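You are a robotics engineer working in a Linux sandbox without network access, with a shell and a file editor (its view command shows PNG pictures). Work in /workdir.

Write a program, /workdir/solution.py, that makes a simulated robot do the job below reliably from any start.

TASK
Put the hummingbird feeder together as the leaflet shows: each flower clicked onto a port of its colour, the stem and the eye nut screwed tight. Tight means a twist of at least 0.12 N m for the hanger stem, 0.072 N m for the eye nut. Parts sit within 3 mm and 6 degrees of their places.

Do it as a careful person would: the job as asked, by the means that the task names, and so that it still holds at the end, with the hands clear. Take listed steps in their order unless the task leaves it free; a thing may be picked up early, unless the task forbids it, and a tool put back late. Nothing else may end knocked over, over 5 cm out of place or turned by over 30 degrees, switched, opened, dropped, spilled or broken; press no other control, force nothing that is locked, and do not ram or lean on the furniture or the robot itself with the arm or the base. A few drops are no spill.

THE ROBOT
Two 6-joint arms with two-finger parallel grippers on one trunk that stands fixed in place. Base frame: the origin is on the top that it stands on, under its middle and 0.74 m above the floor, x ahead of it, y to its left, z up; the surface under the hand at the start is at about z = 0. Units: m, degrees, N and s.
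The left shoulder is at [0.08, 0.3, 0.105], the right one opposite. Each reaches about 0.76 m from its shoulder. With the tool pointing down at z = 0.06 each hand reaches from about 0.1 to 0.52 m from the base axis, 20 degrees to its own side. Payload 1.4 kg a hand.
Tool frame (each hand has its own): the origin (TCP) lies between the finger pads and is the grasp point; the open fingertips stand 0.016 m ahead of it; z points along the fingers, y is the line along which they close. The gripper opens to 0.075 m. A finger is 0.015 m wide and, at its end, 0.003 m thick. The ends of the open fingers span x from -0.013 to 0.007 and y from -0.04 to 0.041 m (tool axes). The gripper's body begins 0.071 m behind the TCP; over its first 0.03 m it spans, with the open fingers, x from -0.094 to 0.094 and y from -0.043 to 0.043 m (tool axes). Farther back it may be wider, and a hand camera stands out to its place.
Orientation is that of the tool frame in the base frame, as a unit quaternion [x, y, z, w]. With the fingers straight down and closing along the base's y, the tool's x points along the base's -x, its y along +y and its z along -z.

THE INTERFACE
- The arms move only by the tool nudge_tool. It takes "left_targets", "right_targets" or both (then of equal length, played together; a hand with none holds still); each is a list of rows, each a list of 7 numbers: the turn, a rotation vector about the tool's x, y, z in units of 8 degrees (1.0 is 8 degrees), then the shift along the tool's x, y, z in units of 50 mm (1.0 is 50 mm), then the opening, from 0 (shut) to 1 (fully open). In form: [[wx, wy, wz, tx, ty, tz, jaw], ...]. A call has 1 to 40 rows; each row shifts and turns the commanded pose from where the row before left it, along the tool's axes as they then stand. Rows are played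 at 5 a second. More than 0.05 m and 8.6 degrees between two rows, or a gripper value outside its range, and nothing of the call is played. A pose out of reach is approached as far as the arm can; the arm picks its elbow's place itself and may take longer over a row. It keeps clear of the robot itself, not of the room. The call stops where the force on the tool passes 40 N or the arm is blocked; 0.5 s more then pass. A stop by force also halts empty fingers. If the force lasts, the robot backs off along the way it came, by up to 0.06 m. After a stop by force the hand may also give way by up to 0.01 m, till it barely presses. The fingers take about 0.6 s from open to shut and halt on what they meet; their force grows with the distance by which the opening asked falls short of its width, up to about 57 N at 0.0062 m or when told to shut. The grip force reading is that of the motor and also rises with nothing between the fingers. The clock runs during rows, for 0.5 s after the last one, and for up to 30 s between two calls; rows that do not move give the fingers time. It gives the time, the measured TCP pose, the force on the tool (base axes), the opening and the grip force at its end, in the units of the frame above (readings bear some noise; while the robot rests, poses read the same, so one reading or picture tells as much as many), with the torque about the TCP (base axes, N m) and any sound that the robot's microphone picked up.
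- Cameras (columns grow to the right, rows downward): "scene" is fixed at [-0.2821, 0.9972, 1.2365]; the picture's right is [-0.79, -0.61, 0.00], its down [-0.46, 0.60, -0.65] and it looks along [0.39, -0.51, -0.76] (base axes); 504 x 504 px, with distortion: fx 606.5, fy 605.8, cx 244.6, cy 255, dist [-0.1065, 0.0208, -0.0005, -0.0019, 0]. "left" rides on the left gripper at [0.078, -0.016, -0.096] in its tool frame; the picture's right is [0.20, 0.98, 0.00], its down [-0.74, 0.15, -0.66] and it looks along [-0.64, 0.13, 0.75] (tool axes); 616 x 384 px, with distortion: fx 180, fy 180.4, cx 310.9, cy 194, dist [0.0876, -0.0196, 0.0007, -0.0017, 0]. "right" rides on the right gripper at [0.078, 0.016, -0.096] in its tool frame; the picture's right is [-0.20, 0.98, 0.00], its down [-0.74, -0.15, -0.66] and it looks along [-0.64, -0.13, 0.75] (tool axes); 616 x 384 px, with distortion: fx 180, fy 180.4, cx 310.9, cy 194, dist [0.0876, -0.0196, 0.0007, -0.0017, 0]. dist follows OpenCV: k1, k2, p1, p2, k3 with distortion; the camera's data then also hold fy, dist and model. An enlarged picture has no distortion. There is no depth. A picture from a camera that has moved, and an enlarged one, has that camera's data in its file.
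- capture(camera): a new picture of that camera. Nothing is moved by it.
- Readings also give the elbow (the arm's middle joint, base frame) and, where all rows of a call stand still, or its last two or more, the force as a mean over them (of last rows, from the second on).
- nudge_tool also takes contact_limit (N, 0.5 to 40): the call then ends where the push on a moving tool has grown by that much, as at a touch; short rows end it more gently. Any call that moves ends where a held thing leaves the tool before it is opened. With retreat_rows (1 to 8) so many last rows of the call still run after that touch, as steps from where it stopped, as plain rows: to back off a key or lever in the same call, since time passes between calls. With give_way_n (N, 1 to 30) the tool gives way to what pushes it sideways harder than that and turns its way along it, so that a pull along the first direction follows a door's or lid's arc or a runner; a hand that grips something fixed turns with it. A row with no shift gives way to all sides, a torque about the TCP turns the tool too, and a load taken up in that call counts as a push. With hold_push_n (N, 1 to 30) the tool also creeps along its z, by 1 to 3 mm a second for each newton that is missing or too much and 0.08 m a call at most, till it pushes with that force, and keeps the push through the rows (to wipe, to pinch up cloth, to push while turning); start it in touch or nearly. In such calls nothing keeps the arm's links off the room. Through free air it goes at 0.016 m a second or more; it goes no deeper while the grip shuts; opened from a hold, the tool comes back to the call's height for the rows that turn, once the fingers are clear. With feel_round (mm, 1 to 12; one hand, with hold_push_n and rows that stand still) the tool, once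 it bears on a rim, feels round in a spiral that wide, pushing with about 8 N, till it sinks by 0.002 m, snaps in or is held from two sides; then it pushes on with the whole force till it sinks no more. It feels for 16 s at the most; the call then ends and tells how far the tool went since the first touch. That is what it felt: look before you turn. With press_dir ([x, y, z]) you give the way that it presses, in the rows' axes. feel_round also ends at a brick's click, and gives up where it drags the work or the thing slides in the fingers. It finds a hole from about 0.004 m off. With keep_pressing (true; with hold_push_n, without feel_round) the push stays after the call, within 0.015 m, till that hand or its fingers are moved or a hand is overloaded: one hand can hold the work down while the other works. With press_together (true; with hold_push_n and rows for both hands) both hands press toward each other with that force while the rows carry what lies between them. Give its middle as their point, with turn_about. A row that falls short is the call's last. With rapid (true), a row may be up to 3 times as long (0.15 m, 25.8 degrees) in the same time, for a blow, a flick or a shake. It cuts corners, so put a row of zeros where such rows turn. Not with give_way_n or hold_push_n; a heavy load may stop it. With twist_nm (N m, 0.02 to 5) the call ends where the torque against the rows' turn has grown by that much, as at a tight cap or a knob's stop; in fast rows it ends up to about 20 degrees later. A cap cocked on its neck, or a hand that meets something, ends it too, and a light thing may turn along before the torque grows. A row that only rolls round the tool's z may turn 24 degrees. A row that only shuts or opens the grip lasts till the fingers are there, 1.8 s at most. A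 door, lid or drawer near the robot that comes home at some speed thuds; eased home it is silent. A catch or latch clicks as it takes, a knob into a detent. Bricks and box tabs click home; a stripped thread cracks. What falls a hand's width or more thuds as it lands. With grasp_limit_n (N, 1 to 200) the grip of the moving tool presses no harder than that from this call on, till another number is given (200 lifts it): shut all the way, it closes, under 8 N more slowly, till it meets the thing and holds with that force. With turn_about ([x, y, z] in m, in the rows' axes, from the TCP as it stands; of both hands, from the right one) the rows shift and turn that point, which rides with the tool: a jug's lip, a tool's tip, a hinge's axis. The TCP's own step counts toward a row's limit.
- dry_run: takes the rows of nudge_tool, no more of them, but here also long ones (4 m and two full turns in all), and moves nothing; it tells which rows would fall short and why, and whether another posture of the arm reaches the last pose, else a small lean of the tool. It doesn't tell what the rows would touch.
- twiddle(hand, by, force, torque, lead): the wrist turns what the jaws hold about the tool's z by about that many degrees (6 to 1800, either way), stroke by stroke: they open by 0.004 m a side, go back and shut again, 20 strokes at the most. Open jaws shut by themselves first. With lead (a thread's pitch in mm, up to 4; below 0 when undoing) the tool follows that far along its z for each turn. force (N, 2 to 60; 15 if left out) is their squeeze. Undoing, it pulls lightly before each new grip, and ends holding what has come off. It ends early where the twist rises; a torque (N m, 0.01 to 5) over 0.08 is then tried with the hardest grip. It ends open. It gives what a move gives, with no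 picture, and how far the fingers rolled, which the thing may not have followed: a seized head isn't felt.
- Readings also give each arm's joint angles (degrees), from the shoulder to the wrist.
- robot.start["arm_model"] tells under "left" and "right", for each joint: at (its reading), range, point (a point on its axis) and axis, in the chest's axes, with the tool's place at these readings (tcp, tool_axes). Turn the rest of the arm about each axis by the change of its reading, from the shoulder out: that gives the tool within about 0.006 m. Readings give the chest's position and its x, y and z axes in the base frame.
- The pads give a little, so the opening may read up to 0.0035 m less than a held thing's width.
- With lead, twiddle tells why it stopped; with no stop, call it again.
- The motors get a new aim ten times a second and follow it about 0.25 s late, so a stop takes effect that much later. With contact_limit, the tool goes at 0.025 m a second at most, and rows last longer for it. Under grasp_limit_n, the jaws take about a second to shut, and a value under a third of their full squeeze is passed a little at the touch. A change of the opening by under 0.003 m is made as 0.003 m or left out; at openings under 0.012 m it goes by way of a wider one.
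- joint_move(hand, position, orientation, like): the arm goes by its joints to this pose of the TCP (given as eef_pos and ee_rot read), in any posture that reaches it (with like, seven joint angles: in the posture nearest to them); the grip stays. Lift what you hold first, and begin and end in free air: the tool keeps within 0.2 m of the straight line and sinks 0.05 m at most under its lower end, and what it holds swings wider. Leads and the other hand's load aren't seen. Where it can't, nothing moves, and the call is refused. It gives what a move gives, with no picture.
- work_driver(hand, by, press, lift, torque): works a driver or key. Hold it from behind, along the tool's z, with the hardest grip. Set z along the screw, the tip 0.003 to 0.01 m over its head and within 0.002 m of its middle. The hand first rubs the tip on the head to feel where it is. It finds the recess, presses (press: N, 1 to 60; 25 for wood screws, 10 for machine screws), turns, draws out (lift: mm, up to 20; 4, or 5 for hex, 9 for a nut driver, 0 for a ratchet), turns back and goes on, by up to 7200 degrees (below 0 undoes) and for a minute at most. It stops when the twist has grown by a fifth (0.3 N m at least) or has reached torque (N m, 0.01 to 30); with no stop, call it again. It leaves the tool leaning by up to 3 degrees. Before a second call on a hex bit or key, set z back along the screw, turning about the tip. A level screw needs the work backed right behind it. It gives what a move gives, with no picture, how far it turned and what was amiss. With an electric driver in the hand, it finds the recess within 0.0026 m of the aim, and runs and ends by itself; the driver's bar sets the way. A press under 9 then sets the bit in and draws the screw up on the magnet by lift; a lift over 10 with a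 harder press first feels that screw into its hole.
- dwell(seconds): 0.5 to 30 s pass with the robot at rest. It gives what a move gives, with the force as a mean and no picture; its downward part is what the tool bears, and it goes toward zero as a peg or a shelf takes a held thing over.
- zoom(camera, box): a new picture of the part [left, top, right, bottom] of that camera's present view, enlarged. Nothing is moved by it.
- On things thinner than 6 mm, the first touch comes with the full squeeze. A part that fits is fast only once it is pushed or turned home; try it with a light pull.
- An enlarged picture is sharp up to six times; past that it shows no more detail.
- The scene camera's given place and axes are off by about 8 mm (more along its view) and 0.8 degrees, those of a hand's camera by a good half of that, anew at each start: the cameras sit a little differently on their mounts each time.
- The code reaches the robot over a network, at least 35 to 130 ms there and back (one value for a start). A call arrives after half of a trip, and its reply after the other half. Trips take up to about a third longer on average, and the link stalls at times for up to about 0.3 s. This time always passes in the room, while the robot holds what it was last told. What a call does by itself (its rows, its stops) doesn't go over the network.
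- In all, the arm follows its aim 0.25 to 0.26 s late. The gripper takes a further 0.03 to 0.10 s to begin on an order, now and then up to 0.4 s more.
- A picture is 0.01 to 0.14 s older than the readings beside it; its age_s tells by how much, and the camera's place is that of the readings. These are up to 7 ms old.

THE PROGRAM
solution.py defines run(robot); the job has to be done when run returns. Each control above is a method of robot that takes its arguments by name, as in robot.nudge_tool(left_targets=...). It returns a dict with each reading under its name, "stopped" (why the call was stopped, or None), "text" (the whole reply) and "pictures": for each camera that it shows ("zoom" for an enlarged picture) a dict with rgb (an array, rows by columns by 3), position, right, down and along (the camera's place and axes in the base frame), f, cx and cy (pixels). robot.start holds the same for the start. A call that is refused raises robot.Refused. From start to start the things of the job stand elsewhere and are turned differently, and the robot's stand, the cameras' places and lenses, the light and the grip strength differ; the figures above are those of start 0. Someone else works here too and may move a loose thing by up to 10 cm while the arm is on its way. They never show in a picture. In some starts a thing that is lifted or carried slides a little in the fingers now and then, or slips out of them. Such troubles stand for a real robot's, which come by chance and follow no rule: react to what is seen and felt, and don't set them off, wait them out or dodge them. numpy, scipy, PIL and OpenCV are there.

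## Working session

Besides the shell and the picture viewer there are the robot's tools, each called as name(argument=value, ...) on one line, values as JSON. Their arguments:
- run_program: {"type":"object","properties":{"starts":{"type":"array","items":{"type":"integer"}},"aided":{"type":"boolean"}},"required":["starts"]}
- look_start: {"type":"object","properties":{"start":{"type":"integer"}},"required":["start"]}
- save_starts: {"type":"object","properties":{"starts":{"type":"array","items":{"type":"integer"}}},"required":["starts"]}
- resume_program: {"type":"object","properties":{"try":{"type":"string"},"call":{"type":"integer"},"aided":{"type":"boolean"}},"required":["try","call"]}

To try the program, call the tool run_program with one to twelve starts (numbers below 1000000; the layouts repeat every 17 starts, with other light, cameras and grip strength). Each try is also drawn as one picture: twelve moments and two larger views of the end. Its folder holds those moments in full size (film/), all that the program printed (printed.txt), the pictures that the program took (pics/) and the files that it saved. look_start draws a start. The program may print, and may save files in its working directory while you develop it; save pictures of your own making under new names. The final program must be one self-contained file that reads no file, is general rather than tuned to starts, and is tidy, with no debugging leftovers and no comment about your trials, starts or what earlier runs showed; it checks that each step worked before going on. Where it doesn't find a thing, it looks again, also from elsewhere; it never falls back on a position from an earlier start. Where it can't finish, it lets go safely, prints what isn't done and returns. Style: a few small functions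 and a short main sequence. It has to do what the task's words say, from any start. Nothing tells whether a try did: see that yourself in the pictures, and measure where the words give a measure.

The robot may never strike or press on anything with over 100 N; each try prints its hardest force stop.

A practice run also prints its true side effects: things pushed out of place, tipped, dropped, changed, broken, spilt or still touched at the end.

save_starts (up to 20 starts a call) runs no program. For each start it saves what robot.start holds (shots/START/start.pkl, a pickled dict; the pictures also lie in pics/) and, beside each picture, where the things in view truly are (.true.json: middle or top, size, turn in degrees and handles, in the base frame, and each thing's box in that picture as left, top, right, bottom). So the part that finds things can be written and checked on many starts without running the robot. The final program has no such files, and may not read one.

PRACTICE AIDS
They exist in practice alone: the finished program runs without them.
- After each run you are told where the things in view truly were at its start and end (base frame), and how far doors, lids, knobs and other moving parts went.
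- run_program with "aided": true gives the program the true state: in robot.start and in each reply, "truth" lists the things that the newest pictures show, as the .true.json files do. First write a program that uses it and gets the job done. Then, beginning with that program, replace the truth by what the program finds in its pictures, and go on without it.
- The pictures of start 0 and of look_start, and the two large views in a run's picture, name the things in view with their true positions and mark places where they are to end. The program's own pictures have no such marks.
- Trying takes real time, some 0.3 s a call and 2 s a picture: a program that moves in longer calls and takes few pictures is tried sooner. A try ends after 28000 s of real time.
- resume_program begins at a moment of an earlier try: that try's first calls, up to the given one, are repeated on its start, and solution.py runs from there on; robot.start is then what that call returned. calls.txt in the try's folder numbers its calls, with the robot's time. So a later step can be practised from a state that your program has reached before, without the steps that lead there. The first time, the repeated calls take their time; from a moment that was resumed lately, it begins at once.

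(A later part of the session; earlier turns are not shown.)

```bash
cd /workdir/dev; wc -l p[1-9]*.py; cat build.py; cat p1*.py p2*.py
```

```text
  154 p1_kin.py
   93 p2_shapes.py
  234 p3_vision.py
   76 p3b_cal.py
  291 p4_motion.py
  154 p5_scene.py
  299 p6_pick.py
  268 p7_mount.py
   50 p8_main.py
 1619 total
import sys,glob,base64,zlib,pickle
# usage: build.py experiment.py [run start checkpoint]
src=''.join(open(f).read() for f in sorted(glob.glob('/workdir/dev/p[1-9]*.py')))
if len(sys.argv)>1:
    st=''
    if len(sys.argv)>2:
        d=glob.glob(f'/workdir/runs/{int(sys.argv[2]):03d}_*start{sys.argv[3]}*')[0]; raw=open(f'{d}/ck_{sys.argv[4]}.pkl','rb').read()
        st=base64.b64encode(zlib.compress(raw)).decode(); print(d,'call',pickle.loads(raw)['calls'])
    src+=open('/workdir/dev/h_dev.py').read()+f'STATE={st!r}\n'+open('/workdir/dev/xt.py').read()+open(sys.argv[1]).read()
open('/workdir/solution.py','w').write(src); compile(src,'solution.py','exec')
import contextlib
import copy
import heapq
import itertools
import re
from dataclasses import dataclass, replace
from typing import NamedTuple

import cv2
import numpy as np
from scipy.linalg import block_diag
from scipy.ndimage import gaussian_filter1d, map_coordinates
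from scipy.optimize import least_squares, nnls
from scipy.spatial.transform import Rotation

# ------------------------------------------------------------------ geometry

MM = 1e-3
DEG = np.pi / 180
UP = np.array([0.0, 0.0, 1.0])


def rot(axis, angle):
    """Rotation about axis 0, 1 or 2 (x, y, z); a stack of them for an array of angles."""
    c, s = np.cos(angle), np.sin(angle)
    i, j = (axis + 1) % 3, (axis + 2) % 3
    R = np.zeros(np.shape(angle) + (3, 3))
    R[..., axis, axis] = 1
    R[..., i, i], R[..., i, j], R[..., j, i], R[..., j, j] = c, -s, s, c
    return R


def turn(vector):
    return Rotation.from_rotvec(vector).as_matrix()


def turn_vector(R):
    return Rotation.from_matrix(R).as_rotvec()


def unit(v):
    return np.asarray(v, float) / np.linalg.norm(v, axis=-1, keepdims=True)


def pose(p=(0, 0, 0), R=np.eye(3)):
    T = np.zeros(np.shape(R)[:-2] + (4, 4))
    T[..., :3, :3], T[..., :3, 3], T[..., 3, 3] = R, p, 1
    return T


inv = np.linalg.inv


def apply(T, points):
    return np.asarray(points) @ np.swapaxes(T[..., :3, :3], -1, -2) + (T[:3, 3] if T.ndim == 2 else T[:, None, :3, 3])


def nudged(T, x):
    """T shifted by x[:3] and turned about its own origin by x[3:], both in the outer frame."""
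    return pose(T[:3, 3] + x[:3], turn(x[3:]) @ T[:3, :3])


def pose_error(T, reference):
    """The shift and turn that nudge the reference to T."""
    return np.concatenate([T[..., :3, 3] - reference[..., :3, 3],
                           turn_vector(T[..., :3, :3] @ np.swapaxes(reference[..., :3, :3], -1, -2))], -1)


def lifted(T, height):
    return pose(UP * height) @ T


def heading(v):
    return np.arctan2(v[1], v[0])


def upright(T):
    return pose(T[:3, 3], rot(2, heading(T[:, 0])))


def grounded(T):
    return upright(lifted(T, -T[2, 3]))


def first(entry):
    return entry[0]


def slant(a, b=UP):
    return np.arccos(np.clip(np.dot(a, b), -1, 1))


# ---------------------------------------------------------------- kinematics
# Joints are in radians from the posture with the upper arm upright and the tool pointing down.

SIDE = {"left": 1.0, "right": -1.0}
TOOL_DOWN = np.diag([-1.0, 1.0, -1.0])
WRIST_TO_TCP = np.array([0.044, 0.0, 0.1663])
JOINT_LOW = np.array([-140, -84, -85, -175, -84, -114]) * DEG
JOINT_HIGH = np.array([140, 114, 82, -3.5, 84, 114]) * DEG


def arm_base(hand):
    return np.array([0.06, 0.3 * SIDE[hand], 0.0])


def skeleton(hand, q):
    """Shoulder, elbow, forearm end, the wrist's motor and the tool pose, for one posture or a stack."""
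    q = np.asarray(q).T
    swing = rot(2, q[0])
    hand_axes = swing @ rot(1, q[1] + q[2] + q[3])
    shoulder = arm_base(hand) + swing @ [0.02, 0, 0.105]
    elbow = shoulder + swing @ rot(1, q[1]) @ [0, 0, 0.264]
    knuckle = elbow + swing @ rot(1, q[1] + q[2]) @ [0.245, 0, 0.06]
    wrist = knuckle + hand_axes @ [0, 0, -0.074]
    R = hand_axes @ rot(0, q[4]) @ rot(2, q[5]) @ TOOL_DOWN
    return shoulder, elbow, knuckle, wrist + hand_axes @ [0.065, 0, 0], pose(wrist + R @ WRIST_TO_TCP, R)


def forward(hand, q):
    return skeleton(hand, q)[-1]


def inverse(hand, T, stretch=0.97):
    """Joints for a tool pose; NaN where it lies beyond the arm's length."""
    wrist = T[:3, 3] - T[:3, :3] @ WRIST_TO_TCP - arm_base(hand)
    swing = heading(wrist)
    M = rot(2, -swing) @ T[:3, :3] @ TOOL_DOWN
    pitch, side, roll = np.arctan2(M[0, 2], M[2, 2]), -np.arcsin(np.clip(M[1, 2], -1, 1)), np.arctan2(M[1, 0], M[1, 1])
    x = np.hypot(wrist[0], wrist[1]) - 0.02 + 0.074 * np.sin(pitch)
    z = wrist[2] - 0.105 + 0.074 * np.cos(pitch)
    upper, fore = 0.264, np.hypot(0.245, 0.06)
    c = (x * x + z * z - upper ** 2 - fore ** 2) / (2 * upper * fore)
    if abs(c) > stretch:
        return np.full(6, np.nan)
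    bend = np.arccos(c)
    shoulder = np.arctan2(x, z) - np.arctan2(fore * np.sin(bend), upper + fore * c)
    elbow = bend - np.arctan2(0.245, 0.06)
    return np.array([swing, shoulder, elbow, pitch - shoulder - elbow, side, roll])


def joint_margin(q):
    """Degrees left to the nearest joint limit over all postures q; negative when out of reach."""
    q = np.asarray(q)
    return -90.0 if np.isnan(q).any() else min((q - JOINT_LOW).min(), (JOINT_HIGH - q).min()) / DEG


def tool_axes(yaw, lean):
    """Tool that points down and, by lean, toward the heading yaw; the camera is then behind and below."""
    return rot(2, yaw) @ rot(1, -lean) @ TOOL_DOWN


def bearing(hand, point):
    return heading(np.asarray(point)[:2] - arm_base(hand)[:2])


# --------------------------------------------------------------------- parts
# Sizes are written in mm. A part's frame lies on the table under it, with z up.


def around(radius, n):
    return radius * rot(2, np.arange(n) * 2 * np.pi / n)[:, :2, 0]


def circle(radius, z, at=(0, 0), n=48):
    return np.c_[around(radius, n) + at, np.full(n, z)] * MM


def lathe(*profile, at=(0, 0), n=48):
    """A convex piece, turned from (radius, z) pairs."""
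    return np.vstack([circle(radius, z, at, n) for radius, z in profile])


def hoop(section, n):
    """The convex pieces of a ring with the given (radius, z) section."""
    cuts = np.stack([circle(radius, z, n=n) for radius, z in section], 1)
    return [np.vstack(pair) for pair in zip(cuts, np.roll(cuts, 1, 0))]


def moved(T, pieces):
    return [apply(T, piece) for piece in pieces]


def pieces_of(shape):
    return [piece for _, pieces in shape for piece in pieces]


@dataclass(eq=False)
class Kind:
    name: str
    shape: list  # (colour, convex pieces), the lowest first, whose outline shows against what lies behind
    body: list  # (radius, bottom, top) of the cylinders that enclose it
    patch: tuple  # colour, height, inner and outer radius of its patch from above, and its least contrast
    period: float = 0  # degrees after which it looks the same again; 0 for a round thing
    standing: tuple = (None, None)  # for a part on its side: its kind when it stands, and the pose of that in this one


def flower_shape(colour, profile):
    return [(colour, [lathe(*profile, at=at, n=24) for at in around(7.3, 5)]), ("black", [circle(1.85, 11)])]


def on_its_side(kind, name, at, dip, roll=0):
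    """A brass part that lies with its top toward x, as a kind of its own."""
    T = pose(np.array(at) * MM, rot(1, (90 + dip) * DEG) @ rot(2, (90 + roll) * DEG))
    return Kind(name, [("yellow", moved(T, pieces_of(kind.shape)))], [(22, 0, 26)], ("yellow", 13, 0, 18, 25), 360, (kind, T))


def hand_shape(width):
    """The fingers and their carriage in the tool's frame."""
    cuts = [[(x, y, z) for x in xs for y in (-0.5, thick)] for z, xs, thick in ((16.5, (-5, 7.5), 3.5), (-24, (-18, 8), 12), (-62, (-85, 9), 28))]
    cuts = np.array(cuts) * MM + (0, width / 2, 0)
    carriage = np.array(list(itertools.product((-95, 10), (-45, 45), (-62, -90)))) * MM
    return [np.vstack(cuts[k:k + 2]) * (1, side, 1) for k in (0, 1) for side in (1, -1)] + [carriage]


PETAL = [(4, 0), (6.7, 2.5), (7.6, 5.5), (7.6, 8.5), (7.3, 11)]
PORTS = [(colour, at) for colour, at in zip(["yellow", "white"] * 3, around(53, 6))]
SPOKE = np.vstack([circle(2, r, at=(0, 4), n=8)[:, [2, 0, 1]] for r in (79, 101)])
EYE = moved(pose(UP * 28 * MM, rot(0, 90 * DEG)), hoop(around(2, 12) + (11, 0), 12))
KNURL = [("yellow", [lathe((11.9, 0), (13, 1.1), (13, 12.3))])]  # it mirrors what is round it, so its upper edge counts as well
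CONE = lathe((13, 12.3), (4, 18.3))

BASIN = Kind("basin", [("white", [lathe((83, 27), (83, 30.3), n=96), lathe((74.4, 30), (74.4, 42.5), n=96)]),
                       ("yellow", [lathe((2.8, 43), (2.8, 84))])],
             [(83, 0, 43), (3, 0, 84)], ("white", 35, 0, 78, 4))
RING = Kind("perch ring", [("red", hoop(around(2.9, 12) + (101, 3), 36) + hoop([(76, 0), (76, 10.8), (79.5, 0), (79.5, 10.8)], 36)
                            + [SPOKE @ rot(2, k * 60 * DEG) for k in range(6)])],
            [(104, 0, 11)], ("red", 5, 72, 106, 20), 60)
COVER = Kind("cover", [("red", [lathe((77, 0), (79, 2.5), (76, 6), n=96), lathe((13, 6), (13, 22))])]
             + [(colour, [circle(10.2, 6, at), lathe((3.5, 6), (3.5, 14), at=at)]) for colour, at in PORTS],
             [(79, 0, 14), (13, 0, 22)], ("red", 5, 0, 77, 50), 120)
YELLOW = Kind("yellow flower", flower_shape("yellow", PETAL), [(14, 0, 11)], ("yellow", 7, 0, 12, 50), 72)
WHITE = Kind("white flower", flower_shape("white", PETAL[2:]), [(14, 0, 11)], ("white", 9, 0, 11, 8), 72)  # its foot lies in shade
SEAL = Kind("sealing ring", [("black", [lathe((11.55, 0), (12, 0.45), (12, 7.55), (11.55, 8))])], [(12, 0, 8)], ("black", 4, 0, 10, 50))
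STEM = Kind("hanger stem", KNURL + [("yellow", [CONE, lathe((3.9, 18), (3.9, 66)), lathe((4, 64), (11, 67.6), (11, 70)),
                                                lathe((2.8, 70), (2.8, 121))])],
            [(13, 0, 18), (4, 0, 121), (11, 64, 70)], ("yellow", 7, 0, 11, 35))
GUARD = Kind("rain guard", [("green", [lathe((60, 0), (60, 1), (12, 19), n=96), lathe((12, 19), (12, 28))])],
             [(60, 0, 8), (40, 0, 16), (12, 0, 28)], ("green", 3, 0, 58, 30))
MOAT = Kind("ant moat", [("red", [lathe((26, 0), (28, 1.5), (28, 26))])], [(28, 0, 27)], ("red", 13, 0, 25, 35))
NUT = Kind("eye nut", KNURL + [("yellow", [CONE] + EYE)], [(13, 0, 41)], ("yellow", 14, 0, 12, 30), 180)
NUTS = [NUT, *(on_its_side(NUT, "lying nut", (-14, 0, 13), 0, roll) for roll in range(0, 180, 30)),
        on_its_side(NUT, "tipped nut", (-13.6, 0, 16.6), 22)]
LYING_STEM = on_its_side(STEM, "lying stem", (-11, 0, 13.4), 2)
FLOWERS = [YELLOW, WHITE]
LARGE = [COVER, BASIN, RING, GUARD, MOAT]
KIT = LARGE + [STEM] + [YELLOW] * 3 + [NUTS[1], SEAL] + [WHITE] * 3
```

```bash
cd /workdir/dev; cat p3_*.py p3b*.py
```

```text
# -------------------------------------------------------------------- vision

# How far a part may be from where it is expected: shift and turn along its x, y and z.
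ROUGHLY = (0.02, 0.02, 0.015, 0.06, 0.06, 0.5)
ASKEW = (0.03, 0.03, 0.03, 0.25, 0.25, 0.5)
ON_TABLE = (0.02, 0.02, 0.003, 0.015, 0.015, 0.5)
IN_PLANE = (0.002, 0.002, 1e-5, 1e-4, 1e-4, 1e-4)
SHADES = {"red": lambda r, g, b: r - g, "green": lambda r, g, b: g - r, "yellow": lambda r, g, b: np.minimum(r, g) - b,
          "white": lambda r, g, b: np.minimum(r, g), "black": lambda r, g, b: -np.maximum(np.maximum(r, g), b)}


class Picture:
    """An undistorted picture with the pose of its camera, and the arm and posture it was taken from."""

    def __init__(self, data, camera, hand=None, q=None):
        self.rgb, self.camera, self.hand, self.q = data["rgb"], camera, hand, q
        self.f, self.centre = data["f"], np.array([data["cx"], data["cy"]])
        self.size = np.array(self.rgb.shape[1::-1])
        self.dark = self.shade("black") > -65
        self.screen = np.zeros(self.dark.shape, np.uint8)  # where the hand, or what it holds, hides the view

    def shade(self, colour):
        """How much of a colour each pixel has."""
        return SHADES[colour](*np.float32(cv2.split(self.rgb)))

    def hide(self, pieces, T):
        self.screen = self.screen | silhouette(self, pieces, T)[2]

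    def pixels(self, points):
        P = apply(inv(self.camera), points)
        return P[..., :2] / np.maximum(P[..., 2:], 0.01) * self.f + self.centre

    def ray(self, pixel):
        return unit(self.camera[:3, :3] @ np.r_[(pixel - self.centre) / self.f, 1])

    def inside(self, pixels, border=3):
        return ((pixels > border) & (pixels < self.size - 1 - border)).all(-1)


def sample(image, pixels, order=1):
    return map_coordinates(image, [pixels[..., 1], pixels[..., 0]], order=order, mode="nearest")


def silhouette(picture, pieces, T):
    """The pieces' corners in space, the two ends of each side of their outlines, and the mask that they cover."""
    points = apply(T, np.vstack(pieces))
    pixels = picture.pixels(points).astype(np.float32)
    mask, sides, first = np.zeros(picture.dark.shape, np.uint8), [], 0
    for piece in pieces:
        hull = first + cv2.convexHull(pixels[first:first + len(piece)], returnPoints=False)[:, 0]
        cv2.fillConvexPoly(mask, np.int32(pixels[hull] * 16), 1, shift=4)
        sides.append([hull, np.r_[hull[1:], hull[0]]])
        first += len(piece)
    return points, np.hstack(sides), mask


def outline(picture, pieces, T, screen):
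    """Points along the part of the pieces' outline that is in view, its outward normals, the points' spacing in pixels,
    and the screen with the pieces added."""
    points, (a, b), mask = silhouette(picture, pieces, T)
    side = picture.pixels(points[b]) - picture.pixels(points[a])
    length = np.linalg.norm(side, axis=1) + 1e-9
    run = np.cumsum(length)
    spacing = np.clip(run[-1] / 150, 1.5, 6)
    along = np.arange(0.5, run[-1], spacing)
    k = np.searchsorted(run, along)
    points = points[b[k]] + (points[a[k]] - points[b[k]]) * ((run[k] - along) / length[k])[:, None]
    normals = side[k, ::-1] * (1, -1) / length[k, None]
    beside = picture.pixels(points) + 2 * normals
    keep = picture.inside(beside) & (sample(mask | screen, beside, 0) == 0)
    return points[keep], normals[keep], spacing, mask | screen


def edge_offsets(picture, colour, pixels, normals, reach):
    """How far along each normal the colour ends, and whether it clearly does; NaN where a finger is in the way."""
    steps = np.arange(-reach - 2, reach + 2.1, 0.5)
    profile = sample(picture.shade(colour), pixels[:, None] + normals[:, None] * steps[:, None])
    fall = -2 * gaussian_filter1d(profile, 2, axis=1, order=1)
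    k = 2 + np.argmax((fall * np.exp(-0.5 * (steps / reach) ** 2))[:, 2:-2], axis=1)
    before, peak, after = (fall[np.arange(len(k)), k + d] for d in (-1, 0, 1))
    offsets = steps[k] + 0.25 * np.clip((before - after) / np.minimum(before - 2 * peak + after, -1e-6), -2, 2)
    if colour != "black":
        hidden = sample(picture.dark, pixels + normals * (offsets[:, None] + 3), 0) | sample(picture.dark, pixels - normals, 0)
        offsets[hidden] = np.nan
    return offsets, peak > 4


def fit(picture, shape, guess, spread, doubt=0.008):
    """Pull a shape onto its edges in the picture, from a guess that is off by up to doubt.
    Gives the pose, its covariance and the share of the outline that lies on an edge."""
    T, axes = guess, block_diag(guess[:3, :3], guess[:3, :3], 1)
    prior = axes * np.r_[spread, 0.3] ** -2 @ axes.T
    zoom = picture.f / np.linalg.norm(apply(T, np.vstack(shape[-1][1]).mean(0)) - picture.camera[:3, 3])  # pixels per m
    for reach in np.geomspace(np.clip(doubt * zoom, 3, 40), 2.5, 6):
        samples, screen = [], picture.screen
        for colour, pieces in reversed(shape):
            points, normals, spacing, screen = outline(picture, pieces, T, screen)
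            if not colour:
                continue
            offset, strong = edge_offsets(picture, colour, picture.pixels(points), normals, reach)
            P = apply(inv(picture.camera), points)
            push = np.c_[normals, -(normals * P[:, :2]).sum(1) / P[:, 2]] * picture.f / P[:, 2:] @ picture.camera[:3, :3].T
            samples.append((np.c_[push, np.cross(points - T[:3, 3], push), np.ones(len(P))], offset, strong, np.full(len(P), spacing)))
        slopes, offsets, clear, lengths = map(np.concatenate, zip(*samples))
        shown = ~np.isnan(offsets)
        J, y = slopes[shown & clear], offsets[shown & clear]
        drift, step = np.r_[pose_error(T, guess), 0], np.zeros(7)
        for scale in np.geomspace(reach, reach / 4, 4):
            weight = 1 / (1 + ((y - J @ step) / scale) ** 2) / (scale ** 2 * max(0.5, len(y) / 150))
            information = J.T * weight @ J + prior
            step = np.linalg.solve(information, J.T * weight @ y - prior @ drift)
        T = nudged(T, step[:6])
    on_edge = lengths[shown & clear] @ (abs(y - J @ step) < min(0.6 + 0.5 * MM * zoom, 2.1))
    return T, inv(information)[:6, :6], on_edge / max(lengths @ shown, 22)


def best_turn(picture, kind, guess):
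    """The turn about z and the small shift that put most of a part's colours where the picture has them."""
    shifts = np.mgrid[-2:3, -2:3, :1].reshape(3, -1).T * (3.5 if kind.period == 360 else 2) * MM
    turns = rot(2, np.arange(-kind.period / 2, kind.period / 2, min(kind.period / 12, 10)) * DEG)
    poses = guess @ pose(shifts, turns[:, None].repeat(len(shifts), 1)).reshape(-1, 4, 4)
    score = 0
    for colour, pieces in (entry for entry in kind.shape if entry[0]):
        marks = np.vstack([0.3 * p.mean(0) + 0.7 * p[::1 + sum(map(len, pieces)) // 60] for p in pieces])
        score = score + sample(picture.shade(colour), picture.pixels(apply(poses, marks)), 0).mean(1)
    return poses[np.argmax(score)]


def match(picture, kind, guess, spread, doubt=0.008):
    """Fit a part whose turn about z is not known."""
    if 0 < kind.period < 360:
        guess = fit(picture, kind.shape[:1], guess, spread, doubt)[0]
    if kind.period:
        guess, doubt = best_turn(picture, kind, guess), 0.004
    return fit(picture, kind.shape, guess, spread, doubt)


def centre_on_dot(picture, guess, doubt):
    """Shift a flower in its own plane to where its black middle shows; its outline is easily lost in shadows."""
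    poses = guess @ np.array([pose((x, y, 0)) for x, y in itertools.product(np.arange(-doubt, doubt, 0.0006), repeat=2)])
    middle, ring = (sample(picture.shade("black"), picture.pixels(apply(poses, circle(radius, 11, n=8)))) for radius in (0.8, 3.5))
    contrast = middle.min(1) - ring.max(1)
    T, covariance, score = fit(picture, YELLOW.shape[1:], poses[contrast.argmax()], IN_PLANE, 0.001)
    return T, covariance, score * (contrast.max() > 20)


def patch_votes(picture, kind, grid, cell):
    """For each cell of a grid on the table, how clearly a patch like the part stands out there from plain surroundings."""
    colour, height, inner, outer, least = kind.patch
    points = grid + UP * height * MM
    pixels = picture.pixels(points).astype(np.float32)
    valid = picture.inside(pixels) & (unit(picture.camera[:3, 3] - points)[..., 2] > 0.4)
    robot = cv2.remap(np.uint8(picture.dark), pixels, None, cv2.INTER_NEAREST)
    if colour == "black":
        robot = cv2.morphologyEx(robot, cv2.MORPH_OPEN, np.ones((11, 11)))
    shade, valid = cv2.remap(picture.shade(colour), pixels, None, cv2.INTER_LINEAR), np.float32(valid & (robot == 0))
    n = int((outer + 20) * MM / cell)
    radius = np.hypot(*np.mgrid[-n:n + 1, -n:n + 1]) * cell / MM

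    def means(zone, *images):
        share, *sums = (cv2.filter2D(valid * image, -1, np.float32(zone / zone.sum())) for image in (1, *images))
        return [np.where(share > 0.5, total / np.maximum(share, 0.1), np.nan) for total in sums]

    around_it, square = means((radius > outer + 7) & (radius < outer + 20), shade, shade ** 2)
    contrast = means((radius >= inner) & (radius <= outer), shade)[0] - around_it
    return np.nan_to_num(contrast / (abs(contrast) + least + 2 * np.sqrt(abs(square - around_it ** 2))) - 0.15)


def patches(pictures, kind, centre, reach, most):
    """The places within reach of centre where the pictures best agree on a patch like the part."""
    outer = kind.patch[3] * MM
    cell = max(0.003, outer / 14)
    margin = int((outer + 0.02) / cell)
    x, y = (np.arange(-n, n + 1) * cell for n in np.int32(np.full(2, reach) / cell) + margin)
    grid = np.dstack(np.meshgrid(centre[0] + x, centre[1] + y, 0))
    inner = np.s_[margin:-margin, margin:-margin]
    votes, grid, found = sum(patch_votes(picture, kind, grid, cell) for picture in pictures)[inner], grid[inner], []
    while len(found) < most and votes.max() > 0:
        found.append(grid[np.unravel_index(votes.argmax(), votes.shape)])
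        votes[np.linalg.norm(grid - found[-1], axis=-1) < outer + 0.015] = 0
    return found


def stands_alone(picture, kind, T):
    """Whether what was fitted has the part's hue and lies on a plain surface."""
    mask = silhouette(picture, kind.shape[0][1], T)[2]
    width = max(2, int(0.004 * picture.f / np.linalg.norm(T[:3, 3] - picture.camera[:3, 3])))
    near, far = (cv2.dilate(mask, np.ones((3, 3)), iterations=k * width) for k in (1, 3))
    band = picture.rgb[(far > near) & ~picture.dark]
    if len(band) < 10 or not mask.any():
        return False
    plain = np.ptp(band, axis=1) < 0.25 * band.max(1)
    if plain.mean() < 0.5:
        return False
    r, g, b = np.median(picture.rgb[(mask > 0) & (~picture.dark | (kind is SEAL))], axis=0) / np.median(band[plain], axis=0)
    return {"yellow": 0.86 < g / r < 1.05 if kind is YELLOW else 0.65 < g / r < 0.89, "red": g < 0.6 * r, "green": g > 1.3 * r,
            "white": min(r, g, b) > 0.85, "black": max(r, g, b) < 0.5}[kind.patch[0]]


def detect(picture, kind, centre, reach, most, spread=ON_TABLE):
    """Pose, covariance and score of each likely part of a kind within reach of centre."""
    fits = [match(picture, kind, pose(place), spread) for place in patches([picture], kind, centre, reach, most)]
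    return [(T, covariance, score) for T, covariance, score in fits
            if score > 0.55 and abs(T[2, 3]) < 3 * spread[2] and stands_alone(picture, kind, T)]


def detect_askew(picture, kind, centre):
    """The pose of a large part near centre that may lean on something else; None unless it shows clearly."""
    for place, nearer in itertools.product(patches([picture], kind, centre, 0.25, 3), (0.05, 0.2)):
        T, _, score = match(picture, kind, pose(place + nearer * (picture.camera[:3, 3] - place)), ASKEW, 0.02)
        if score > 0.85 and -0.008 < T[2, 3] < 0.1 and slant(T[:3, 2]) < 45 * DEG:
            return T
    return None


LEAFLET_SLOPE = np.arctan2(0.143, 0.265)
LEAFLET_PRINT = {"red": [(150, 58), (150, 128), (50, 120), (-52, 35), (-52, 120), (-150, 120), (-52, 232), (-150, 218), (48, 27)],
                 "green": [(150, 24), (-50, 65), (-148, 155), (-138, 52), (-165, 52)]}


def find_leaflet(pictures):
    """The pose of the middle of the leaflet's front edge, from the red and green of its drawings."""
    tries = np.mgrid[0.34:0.7:0.015, -0.5:0.7:0.012, -0.35:0.36:0.07].reshape(3, -1).T
    for finer in (0.3, 0.1, 0):
        poses, score = pose(tries * (1, 1, 0), rot(2, tries[:, 2])), 0
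        for colour, marks in LEAFLET_PRINT.items():
            points = apply(poses, np.insert(marks, 0, 0, axis=1) * MM @ rot(1, LEAFLET_SLOPE).T)
            for picture in pictures:
                pixels = picture.pixels(points)
                score = score + (np.clip(sample(picture.shade(colour), pixels, 0), 0, 50) * picture.inside(pixels)).sum(1)
        tries = tries[np.argmax(score)] + np.mgrid[-5:6, -5:6, -5:6].reshape(3, -1).T * finer * np.array([0.015, 0.012, 0.07])
    return poses[np.argmax(score)]


# --------------------------------------------------------------- calibration
# Per arm: six joint offsets, then the shift and turn of its base, then those of its camera.

USUAL_ERRORS = np.r_[np.zeros(10), -0.9 * DEG, np.zeros(7)]
ERROR_SPREAD = np.r_[np.array([0.5, 0.5, 0.8, 2.5, 1.2, 2]) * DEG, np.array([10, 3, 3]) * MM, np.array([0.2, 0.25, 0.05]) * DEG,
                     np.full(3, 5 * MM), np.full(3, 0.35 * DEG)]
FINGERTIPS = np.array([[6.1, -39, 13.7], [6.1, 39, 13.7]]) * MM


def true_stand(hand, errors):
    return nudged(pose(arm_base(hand)), errors[6:12]) @ pose(-arm_base(hand))


def true_tool(hand, errors, q):
    return true_stand(hand, errors) @ forward(hand, q + errors[:6])


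def camera_mount(hand, errors):
    right, along = unit([0.2025 * SIDE[hand], 0.9793, 0]), unit([-0.6423, 0.1324 * SIDE[hand], 0.755])
    axes = Rotation.from_matrix(np.c_[right, np.cross(along, right), along]).as_matrix()
    return nudged(pose([0.078, -0.0162 * SIDE[hand], -0.0965], axes), errors[12:])


class Sighting(NamedTuple):
    hand: str
    q: np.ndarray
    seen: np.ndarray  # the part's pose in the camera's frame
    weight: np.ndarray  # turns its errors of place and tilt into standard deviations


def sighting(picture, T, covariance):
    floor = np.diag(np.r_[[1 * MM] * 3, [0.3 * DEG] * 2] ** 2)
    return Sighting(picture.hand, picture.q, inv(picture.camera) @ T, inv(np.linalg.cholesky(covariance[:5, :5] + floor)))


def calibrate(groups, tips):
    """The arms' errors that make all sightings of each part (a group) agree on one upright pose on the table."""
    index = np.repeat(np.arange(len(groups)), [len(group) for group in groups])
    hands, q, seen, weight = map(np.array, zip(*itertools.chain(*groups)))

    def unpack(x):
        return dict(zip(SIDE, USUAL_ERRORS + ERROR_SPREAD * x.reshape(2, -1)))

    def poses(errors):
        T = np.zeros_like(seen)
        for hand, e in errors.items():
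            T[hands == hand] = true_tool(hand, e, q[hands == hand]) @ camera_mount(hand, e) @ seen[hands == hand]
        return T

    def misfit(x):
        errors = unpack(x[:36])
        T = poses(errors)
        off = np.c_[T[:, :2, 3] - x[36:].reshape(-1, 2)[index] / 100, T[:, 2, 3], -T[:, 1, 2], T[:, 0, 2]]
        off = (weight @ off[..., None])[..., 0]
        size = (off ** 2).sum(1, keepdims=True) / 10 + 1e-9
        tip_off = [(unit(apply(inv(camera_mount(hand, errors[hand])), FINGERTIPS)) - rays).ravel() / 0.001 for hand, rays in tips.items()]
        return np.hstack([(off * np.sqrt(np.log1p(size) / size)).ravel(), *tip_off, x[:36]])

    T = poses(unpack(np.zeros(36)))
    x = np.r_[np.zeros(36), np.ravel([np.median(T[index == k, :2, 3], axis=0) * 100 for k in range(len(groups))])]
    x = least_squares(misfit, x, max_nfev=40, ftol=1e-4).x
    return unpack(x[:36]), x[36:].reshape(-1, 2) / 100


def fingertip_rays(pictures):
    """The directions of the open fingers' two tips, from pictures of them before different backgrounds."""
    picture, rays = pictures[0], []
    light = np.max([-p.shade("black") for p in pictures], axis=0)
    dark = light < np.dot(np.percentile(light, (3, 50)), (0.6, 0.4))
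    _, labels, stats, _ = cv2.connectedComponentsWithStats(cv2.morphologyEx(np.uint8(dark), cv2.MORPH_OPEN, np.ones((3, 3))))
    for finger in sorted(1 + np.argsort(stats[1:, cv2.CC_STAT_AREA])[-2:], key=lambda k: stats[k, cv2.CC_STAT_LEFT]):
        end = np.argwhere(labels == finger)[:int(picture.f ** 2 / 4000), ::-1]
        rays.append(np.r_[(end.mean(0) - picture.centre) / picture.f, 1])
    return unit(rays)
```

```bash
cd /workdir/dev; cat p4*.py p5*.py
```

```text
# -------------------------------------------------------------------- motion

FULL_OPENING = 0.075
STIFFNESS = np.array([80, 85, 80, 10, 10, 10])  # N m per radian
RUN_UP = np.array([1.2, 1.5, 2, -3, -1.5, 1]) * DEG  # the joints' last stretch toward a pin
ONWARD = np.sign(RUN_UP)


def friction(q):
    """How far each joint trails its aim; the shoulder's share grows with its load."""
    return np.array([0.34, max(0.55, 0.85 + np.sin(q[1])), 0.86, 0.74, 0.62, 0.62]) * DEG


def yielding(hand, q, force):
    """How far the joints give when the tool pushes with a force."""
    T = forward(hand, q)
    return pose_error(forward(hand, q + np.eye(6) * 1e-5), T)[:, :3] @ force / 1e-5 / STIFFNESS


class Failed(Exception):
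    """A step did not work out."""


class Arm:
    """One arm: its readings, corrected by its calibration, and its moves by postures."""

    def __init__(self, robot, hand):
        self.robot, self.hand, self.errors = robot, hand, USUAL_ERRORS
        self.read(robot.start)
        self.aim, self.way, self.push, self.opening = self.q, np.zeros(6), 0.0, FULL_OPENING
        self.held, self.held_width = None, 0.0  # the part in the fingers
        self.grip = self.first_grip = None  # its pose in the tool's frame, now and when it was taken

    def read(self, reply):
        self.reply, self.width = reply, reply[self.hand + "_width"]
        axes = Rotation.from_quat(reply[self.hand + "_ee_rot"]).as_matrix()
        self.q = inverse(self.hand, pose(reply[self.hand + "_eef_pos"], axes), stretch=1)

    def borne(self):
        """Whether something bears the tool from below."""
        return self.reply[self.hand + "_contact_force"][2] > 4.5

    def tool(self, q=None):
        return true_tool(self.hand, self.errors, self.q if q is None else q)

    def camera(self, q=None):
        return self.tool(q) @ camera_mount(self.hand, self.errors)

    def joints(self, T):
        return inverse(self.hand, inv(true_stand(self.hand, self.errors)) @ T) - self.errors[:6]

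    def reach(self, T):
        q = self.joints(T)
        if joint_margin(q) < -2.5:
            raise Failed("out of the %s arm's reach" % self.hand)
        return q

    def row(self, aim):
        """The row from the present aim to another."""
        step = inv(forward(self.hand, self.aim)) @ forward(self.hand, aim)
        return np.r_[turn_vector(step[:3, :3]) / (8 * DEG), step[:3, 3] / 0.05, self.opening / FULL_OPENING].tolist()

    def rows(self, postures, pushes):
        """Rows that lead each joint by as much as it trails, and by as much as it gives under a downward push."""
        rest, rows = self.q, []
        for q, push in zip(postures, np.broadcast_to(pushes, len(postures))):
            moving, give = (abs(q - rest) > 0.1 * DEG) | ((q - rest) * self.way > 0.01 * DEG), yielding(self.hand, q, -UP)
            self.way, rest = np.where(moving, np.sign(q - rest), self.way), np.where(moving, q, rest)
            aim = np.where(moving, q + friction(q) * self.way, self.aim - give * self.push) + give * push
            rows.append(self.row(aim))
            self.aim, self.push = aim, push
        return rows

    def allowed(self, postures):
        """How many of the postures, from the first on, the robot would reach without meeting itself."""
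        text = self.robot.dry_run(**{self.hand + "_targets": copy.copy(self).rows(postures, 0)})["text"]
        short = re.search(r"fall short: row (\d+)", text)
        return int(short[1]) - 1 if short else len(postures)

    def photo(self, points=None, margin=0.0):
        """A picture of the whole view, or one enlarged to show the points with a margin round them."""
        centre = half = np.array([308.0, 192.0])
        if points is not None:
            P = np.vstack([apply(inv(self.camera()), points) + offset for offset in np.r_[np.eye(3), -np.eye(3)] * margin])
            pixels = 190 * P[:, :2] / np.maximum(P[:, 2:], 0.01)
            shown = (abs(pixels) < 1.1 * centre).all(1)
            pixels = centre + pixels[shown | ~shown.any()]
            half = half * np.clip((np.ptp(pixels, axis=0) / 2 / half).max(), 1 / 5, 1)
            centre = np.clip((pixels.min(0) + pixels.max(0)) / 2, half, 2 * centre - half)
        data = self.robot.zoom(camera=self.hand, box=np.r_[centre - half, centre + half].round().tolist())["pictures"]["zoom"]
        picture = Picture(data, self.camera(), self.hand, self.q)
        picture.hide(hand_shape(self.width), self.tool())
        return picture


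def play(moves, touching=False, push=0.0, **options):
    """Run postures, given as lists of one length by arm, and note where the arms got to."""
    robot = next(iter(moves)).robot
    reply = robot.nudge_tool(**{arm.hand + "_targets": arm.rows(postures, push) for arm, postures in moves.items()}, **options)
    cut_short = bool(reply["stopped"]) or "out of reach" in reply["text"]
    for arm in moves:
        before = arm.q
        arm.read(reply)
        if cut_short or not touching:
            slid = cut_short | ((arm.q - before) * arm.way > 0.15 * DEG)
            lag = friction(arm.q)
            arm.aim, arm.push = arm.q + np.where(slid, lag * arm.way, np.clip(arm.aim - arm.q, -lag, lag)), 0.0
        if arm.held and arm.opening == 0 and (arm.width < 0.4 * arm.held_width or "left the tool" in reply["text"]):
            part, arm.held = arm.held, None
            part.pose, part.lost = pose(arm.tool()[:3, 3] * (1, 1, 0)), True
            raise Failed("the %s slipped out of the fingers" % part.kind.name)
    return reply


def paced(hand, corners, speed):
    """Postures at one row's distance along straight lines between joint postures, slowing toward the end."""
    path = np.vstack([np.linspace(a, b, 12) for a, b in zip(corners, corners[1:])])
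    T = forward(hand, path)
    steps = pose_error(T[1:], T[:-1])
    rows = np.maximum(np.linalg.norm(steps[:, :3], axis=1) / 0.05, np.linalg.norm(steps[:, 3:], axis=1) / (11 * DEG)) / speed
    run = np.r_[0, np.cumsum(rows + 1e-9)]
    left = np.r_[0, 0.15, 0.5, np.arange(1.1, run[-1], 1)]
    return np.array([np.interp(run[-1] - left[left < run[-1]][::-1], run, joint) for joint in path.T]).T


def sweep(routes, speed=1.0, touching=False):
    """Move arms together through their routes' postures."""
    paths = {arm: paced(arm.hand, [arm.q, *route], speed) for arm, route in routes.items()}
    n = max(map(len, paths.values())) + 1
    for first in range(0, n, 40):
        rows = np.arange(first, min(first + 40, n))
        reply = play({arm: path[np.minimum(rows, len(path) - 1)] for arm, path in paths.items()}, touching, rapid=True)
        if reply["stopped"]:
            break
    return reply


def between(A, B, n):
    """n poses on the straight way from A to B."""
    return [nudged(A, pose_error(B, A) * k / n) for k in range(1, n + 1)]


def slide(arm, T, speed=0.3, touching=False):
    """Move the tool along a straight line."""
    return sweep({arm: [arm.reach(P) for P in between(arm.tool(), T, 4)]}, speed, touching)


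def creep(arm, T, point, touching=False):
    """Bring a point of the tool's frame to its place for the pose T with no joint turning back, since that is never exact."""
    weights, now = np.array([1, 1, 1, 0.02, 0.02, 0.005]), arm.tool() @ pose(point)
    slopes = pose_error(arm.tool(arm.q + np.diag(ONWARD) * 1e-4) @ pose(point), now) / 1e-4
    steps = nnls((slopes * weights).T, pose_error(T @ pose(point), now) * weights)[0]
    return sweep({arm: [arm.q + steps * ONWARD]}, 0.15, touching)


def press(arm, push):
    """Change the downward push of a resting tool, in N."""
    pushes = np.r_[np.linspace(arm.push, push, 2 + int(abs(push - arm.push) / 4)), push]
    return play({arm: [arm.q] * len(pushes)}, True, pushes, rapid=True)


def set_jaws(arm, opening, **options):
    arm.opening = min(opening, FULL_OPENING)
    return play({arm: [arm.q]}, True, **options)


# ----------------------------------------------------------------- clearance

# The robot's fixed parts, with the room that it keeps round them, as rods: two ends and a radius.
STANDS = [((0, 0, 0), (0, 0, 0.034), 0.055), ((0.01, 0, 0.1), (-0.19, 0, 0.56), 0.03)] + [
    (arm_base(hand) + a, arm_base(hand) + b, radius) for hand in SIDE
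    for a, b, radius in [((0, 0, 0), (0, 0, 0.068), 0.07), ((0, -0.07, 0.018), (0, 0.07, 0.018), 0.04)]]


def hand_spheres(hand, opening):
    """Spheres (x, y, z, radius) in the tool's frame that enclose the hand; the two fingertips come first."""
    y = opening / 2 / MM
    finger = [(0, y + 2, 11, 5), (-3, y + 4, -4, 10), (-8, y + 8, -25, 15), (-10, y + 12, -52, 19), (-40, y + 12, -54, 19),
              (-75, y + 10, -66, 16), (-44, 30, -82, 33)]
    body = [(-44, 0, -120, 35), (-44, 0, -170, 55), (40, -8 * SIDE[hand], -110, 13), (85, -17 * SIDE[hand], -104, 22)]
    return np.array([(a, side * b, c, r) for a, b, c, r in finger for side in (1, -1)] + body) * MM


def arm_spheres(arm, q, opening, carried=()):
    """Centres and radii of spheres round the hand, what it carries and the forearm, for a stack of postures."""
    _, elbow, knuckle, motor, _ = skeleton(arm.hand, q)
    spheres = np.vstack([hand_spheres(arm.hand, opening), *carried])
    links = [elbow + (knuckle - elbow) * share for share in np.linspace(0, 1, 5)] + [motor]
    return np.hstack([apply(arm.tool(q), spheres[:, :3]), np.stack(links, 1)]), np.r_[spheres[:, 3], [0.045] * len(links)]


def part_spheres(kind, grip):
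    rims = [circle(radius, z, n=6 + int(radius / 5)) for radius, *ends in kind.body for z in ends]
    return [np.insert(apply(grip, rim), 3, 0, axis=1) for rim in rims]


def gap_to_rod(points, a, b, radius):
    rod = np.subtract(b, a)
    share = np.clip(((points - a) * rod).sum(-1) / (rod ** 2).sum(-1), 0, 1)
    return np.linalg.norm(points - a - share[..., None] * rod, axis=-1) - radius


def clearance(scene, arm, q, opening, carried=(), ignore=(), other_posture=None):
    """For each posture, the least gap to the things, the robot itself and, but for the fingers' ends, the table."""
    q = np.atleast_2d(q)
    points, radii = arm_spheres(arm, q, opening, carried)
    shoulder, elbow = (joint[:, None] for joint in skeleton(arm.hand, q)[:2])
    gaps = [(gap_to_rod(points, *rod) + radii) / 2 + 0.01 for rod in STANDS]  # these are rough, and count half
    gaps.append(points[..., 2] + 0.02 * (radii < 0.012))
    gaps.append(np.where(np.arange(len(radii)) < len(radii) - 6, gap_to_rod(points, shoulder, elbow, 0.038), 1))
    other = scene.other(arm)
    other_posture = other.q if other_posture is None else other_posture
    centres, sizes = arm_spheres(other, other_posture[None], other.opening)
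    gaps.append((np.linalg.norm(points[:, :, None] - centres[0, 6:], axis=-1) - sizes[6:]).min(-1) - 0.02)
    gaps.append(gap_to_rod(points, *skeleton(other.hand, other_posture)[:2], 0.05))
    x, y, z = np.moveaxis(apply(inv(scene.leaflet), points), -1, 0)
    gaps.append(np.max([z * np.sin(LEAFLET_SLOPE) - x * np.cos(LEAFLET_SLOPE), abs(y) - 0.215, z - 0.27, x - 0.2], axis=0))
    for part in set(scene.parts) - {arm.held, *ignore}:
        x, y, z = np.moveaxis(apply(inv(part.pose), points), -1, 0)
        for radius, bottom, top in np.array(part.kind.body) * MM:
            gaps.append(np.hypot(np.maximum(np.hypot(x, y) - radius, 0), np.maximum(np.maximum(bottom - z, z - top), 0)))
    return (np.min(gaps, axis=0) - radii).min(1)


def routes(scene, arm, goal, room):
    """Routes to a posture: first the shortest that keep the given room, then those that come near to that."""
    carried = part_spheres(arm.held.kind, arm.grip) if arm.held else ()
    ends, tight = clearance(scene, arm, [arm.q, goal], arm.opening, carried), []
    for size in np.linspace(0, 1, 150):
        rise = size * (np.array([0, -25, -12, 10, 0, 0]) + scene.random.normal(size=(2, 6)) * (12, 15, 15, 20, 8, 30)) * DEG
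        share = np.sort(scene.random.random(2) * 2 - 0.5).clip(0, 1)[:, None]
        route = [*np.clip(arm.q + (goal - arm.q) * share + rise, JOINT_LOW + 3 * DEG, JOINT_HIGH - 3 * DEG), goal]
        path = paced(arm.hand, [arm.q, *route], 0.4)
        tips = arm.tool(path)[:, :3, 3]
        wanted = np.min([ends[k] - 0.002 + 0.25 * np.linalg.norm(tips - arm.tool(q)[:3, 3], axis=1) for k, q in enumerate((arm.q, goal))], axis=0)
        shortfall = (np.minimum(wanted, room) - clearance(scene, arm, path, arm.opening, carried)).max(initial=0)
        if shortfall <= 0:
            yield route
        elif shortfall < room - 0.01:
            tight.append((shortfall, route))
    yield from (route for _, route in sorted(tight, key=first))


def sketch(arm, route, most=40):
    """A route as few enough postures for a dry run."""
    path = paced(arm.hand, [arm.q, *route], 1)
    return path[::-1 - len(path) // most][::-1]


def free_route(scene, arm, goal, room):
    """The first route that the robot allows; failing that, the first of all."""
    options = []
    for route in itertools.islice(routes(scene, arm, goal, room), 0, 30, 3):
        options.append(route)
        path = sketch(arm, route)
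        if arm.allowed(path) >= len(path) - 1:
            return route
    if not options:
        raise Failed("no free way for the %s arm" % arm.hand)
    return options[0]


def travel(scene, arm, goal, speed=1.0):
    """Go to a posture round whatever is in the way, more widely and slowly if the robot holds the arm up."""
    for room, pace in ((0.025, 1), (0.04, 0.6), (0.055, 0.4)):
        sweep({arm: free_route(scene, arm, goal, room)}, speed * pace)
        if abs(arm.q - goal).max() < 5 * DEG:
            return
    raise Failed("the %s arm is held up" % arm.hand)


def parked(arm):
    return np.array([45 * SIDE[arm.hand], -10, 8, -10, 0, 0]) * DEG


def park(scene, arm):
    if abs(arm.q - parked(arm)).max() > 5 * DEG:
        travel(scene, arm, parked(arm))


def awkwardness(scene, arm, T, opening, rise=0.04, carried=(), ignore=()):
    """How badly a tool pose, and the way down to it, suit an arm; infinite where they cannot be had."""
    q = np.array([arm.joints(lifted(T, height)) for height in (0, rise)])
    margin, lean = joint_margin(q), slant(-T[:3, 2]) / DEG
    if margin < 0 or lean > 88:
        return np.inf
    gap = clearance(scene, arm, q, opening, carried, ignore, parked(scene.other(arm))).min()
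    return np.inf if gap < -0.002 else (max(0, 0.02 - gap) * 250 + max(0, 9 - margin) / 4 + lean / 15
                                        + (q[0, 5] / (70 * DEG)) ** 2 + max(0, -15 - q[0, 2] / DEG) / 8)


# --------------------------------------------------------------------- scene


class Part:
    def __init__(self, kind, T, lost=False):
        self.kind, self.pose, self.lost = kind, T, lost
        self.source = T  # where it was last picked up
        self.askew = False  # whether it has fallen onto something

    def rest(self):
        """Its pose without the tilt that is only a measuring error."""
        return self.pose if self.askew else upright(self.pose)

    @property
    def place(self):
        return self.pose[:3, 3]

    @property
    def radius(self):
        return max(self.kind.body)[0] * MM

    def corners(self):
        return apply(self.pose, np.vstack(pieces_of(self.kind.shape)))


def apart(a, b):
    return np.linalg.norm(np.asarray(a)[:2] - np.asarray(b)[:2])


def look_out(azimuth, roll=0):
    """A posture high over the table with the tool pointing down."""
    return np.array([azimuth, 0, 0, -6, 0, roll]) * DEG


class Scene:
    """The two arms and what they have seen."""

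    def __init__(self, robot):
        self.parts, self.leaflet, self.feeder = [], None, None
        self.free_ports = list(range(len(PORTS)))
        self.random, self.setbacks = np.random.default_rng(0), 0  # plans vary more with each failure of a step
        self.left, self.right = self.arms = Arm(robot, "left"), Arm(robot, "right")

    def other(self, arm):
        return self.right if arm is self.left else self.left

    def of(self, kind):
        return [part for part in self.parts if part.kind.name == kind.name]

    def calibrate(self, groups, tips, pictures):
        errors, places = calibrate(groups, tips)
        for arm in self.arms:
            arm.errors = errors[arm.hand]
            for picture in pictures:
                if picture.hand == arm.hand:
                    picture.camera = arm.camera(picture.q)
        return places

    def room(self, places, among):
        """How far places on the table lie from the robot's feet, the leaflet and the given parts."""
        x, y, _ = np.transpose(apply(inv(self.leaflet), places))
        places = np.asarray(places)[..., :2]
        gaps = [np.maximum(-0.005 - x, abs(y) - 0.215), np.linalg.norm(places, axis=-1) - 0.06,
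                (abs(abs(places) - (0.06, 0.3)) - (0.04, 0.105)).max(-1)]
        return np.min(gaps + [np.linalg.norm(places - part.place[:2], axis=-1) - part.radius for part in among], axis=0)

    def has_room_for(self, kind, place, among):
        """Whether a part could lie there."""
        return self.room(place, []) > 0 and all(apart(place, part.place) > 0.85 * (part.radius + max(kind.body)[0] * MM) for part in among)


def gather(scene, pictures, kinds, known=(), spread=ON_TABLE):
    """The parts of the given kinds that the pictures show best, each with its sightings."""
    found = {}
    for kind, wanted in itertools.groupby(kinds):
        count, candidates = len(list(wanted)), []
        places = [place for place in patches(pictures, kind, (0.3, 0), (0.45, 0.88), 30) if scene.has_room_for(kind, place, [*known, *found])]
        for place in places[:count + 3]:
            views = sorted((p for p in pictures if p.inside(p.pixels(place))), key=lambda p: apart(p.camera[:3, 3], place))
            seen = [(score, T, sighting(picture, T, covariance)) for picture in views[:9]
                    for T, covariance, score in detect(picture, kind, place, 4 * spread[2], 1, spread)]
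            if sum(entry[0] - 0.6 for entry in seen) > 0.25:
                candidates.append(sorted(seen, key=lambda entry: -entry[0]))
        for seen in sorted(candidates, key=lambda seen: -sum(entry[0] - 0.6 for entry in seen))[:count]:
            found[Part(kind, grounded(seen[0][1]))] = [entry[2] for entry in seen]
    return found


def look_round(scene, azimuths, pictures, tips):
    rolls = [-90, 0, 90]
    for pair in azimuths:
        for roll in rolls:
            sweep({arm: [look_out(azimuth, roll)] for arm, azimuth in zip(scene.arms, pair)}, 1.2)
            for arm in scene.arms:
                pictures.append(arm.photo())
                if roll == 0:
                    tips[arm.hand].append(arm.photo(apply(arm.tool(), FINGERTIPS), 0.018))
        rolls.reverse()


def survey(scene):
    """Look over the table with both hands, calibrate the arms on what they see, and note where everything lies."""
    sweep({arm: [arm.q + np.array([0, -9, -3, 2, 0, 0]) * DEG, look_out(arm.q[0] / DEG), look_out(0)] for arm in scene.arms})
    pictures, tips = [], {"left": [], "right": []}
    for azimuths in ([(-55, -55), (0, 0), (55, 55)], [(100, 28), (28, -28), (-28, -100)]):
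        look_round(scene, azimuths, pictures, tips)
        rays = {hand: fingertip_rays(tips[hand][-3:]) for hand in tips}
        scene.leaflet = find_leaflet(pictures)
        scene.calibrate(gather(scene, pictures, LARGE, spread=ROUGHLY).values(), rays, pictures)
        scene.leaflet = find_leaflet(pictures)
        found = gather(scene, pictures, KIT)
        for part, place in zip(found, scene.calibrate(found.values(), rays, pictures)):
            part.pose[:2, 3] = place
        scene.parts = list(found)
        if len(found) == len(KIT):
            break
    for kind in KIT:
        if len(scene.of(kind)) < KIT.count(kind):
            scene.parts.append(Part(kind, pose(), lost=True))
    scene.feeder = scene.of(BASIN)[0]


def recognise(scene, part, pictures):
    """Note where the pictures show a lost part; one that is far from where it was lost needs several of them."""
    T = detect_askew(pictures[-1], part.kind, part.place) if part.kind in (RING, COVER, GUARD, MOAT) else None
    if T is not None and scene.room(T[:3, 3], []) > 0:
        part.askew = slant(T[:3, 2]) > 4 * DEG or T[2, 3] > 0.015
        part.pose, part.lost = T if part.askew else grounded(T), False
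        return
    others = [other for other in scene.parts if not other.lost]
    for kind in next((kinds for kinds in (NUTS, [STEM, LYING_STEM]) if part.kind in kinds), [part.kind]):
        for found in gather(scene, pictures, [kind], others):
            if len(pictures) > 4 or apart(found.place, part.place) < 0.2:
                part.kind, part.pose, part.askew, part.lost = kind, found.pose, False, False
                return


def search(scene, part):
    """Find a part again by looking down from one side after another, first round where it was."""
    views = [(arm, look_out(azimuth, roll)) for arm in scene.arms for azimuth in range(-100, 101, 25) for roll in (-90, 0, 90)]
    views = [(arm, q) for arm, q in views if clearance(scene, arm, q, FULL_OPENING, other_posture=parked(scene.other(arm))) > 0.015]
    views.sort(key=lambda view: apart(apply(view[0].camera(view[1]), (0, -0.1, 0.26)), part.place))
    pictures = []
    for arm, q in views[:6] + views[6::3]:
        park(scene, scene.other(arm))
        arm.opening = FULL_OPENING
        travel(scene, arm, q)
        pictures.append(arm.photo())
        recognise(scene, part, pictures)
        if not part.lost:
            return
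    raise Failed("the %s cannot be found" % part.kind.name)
```

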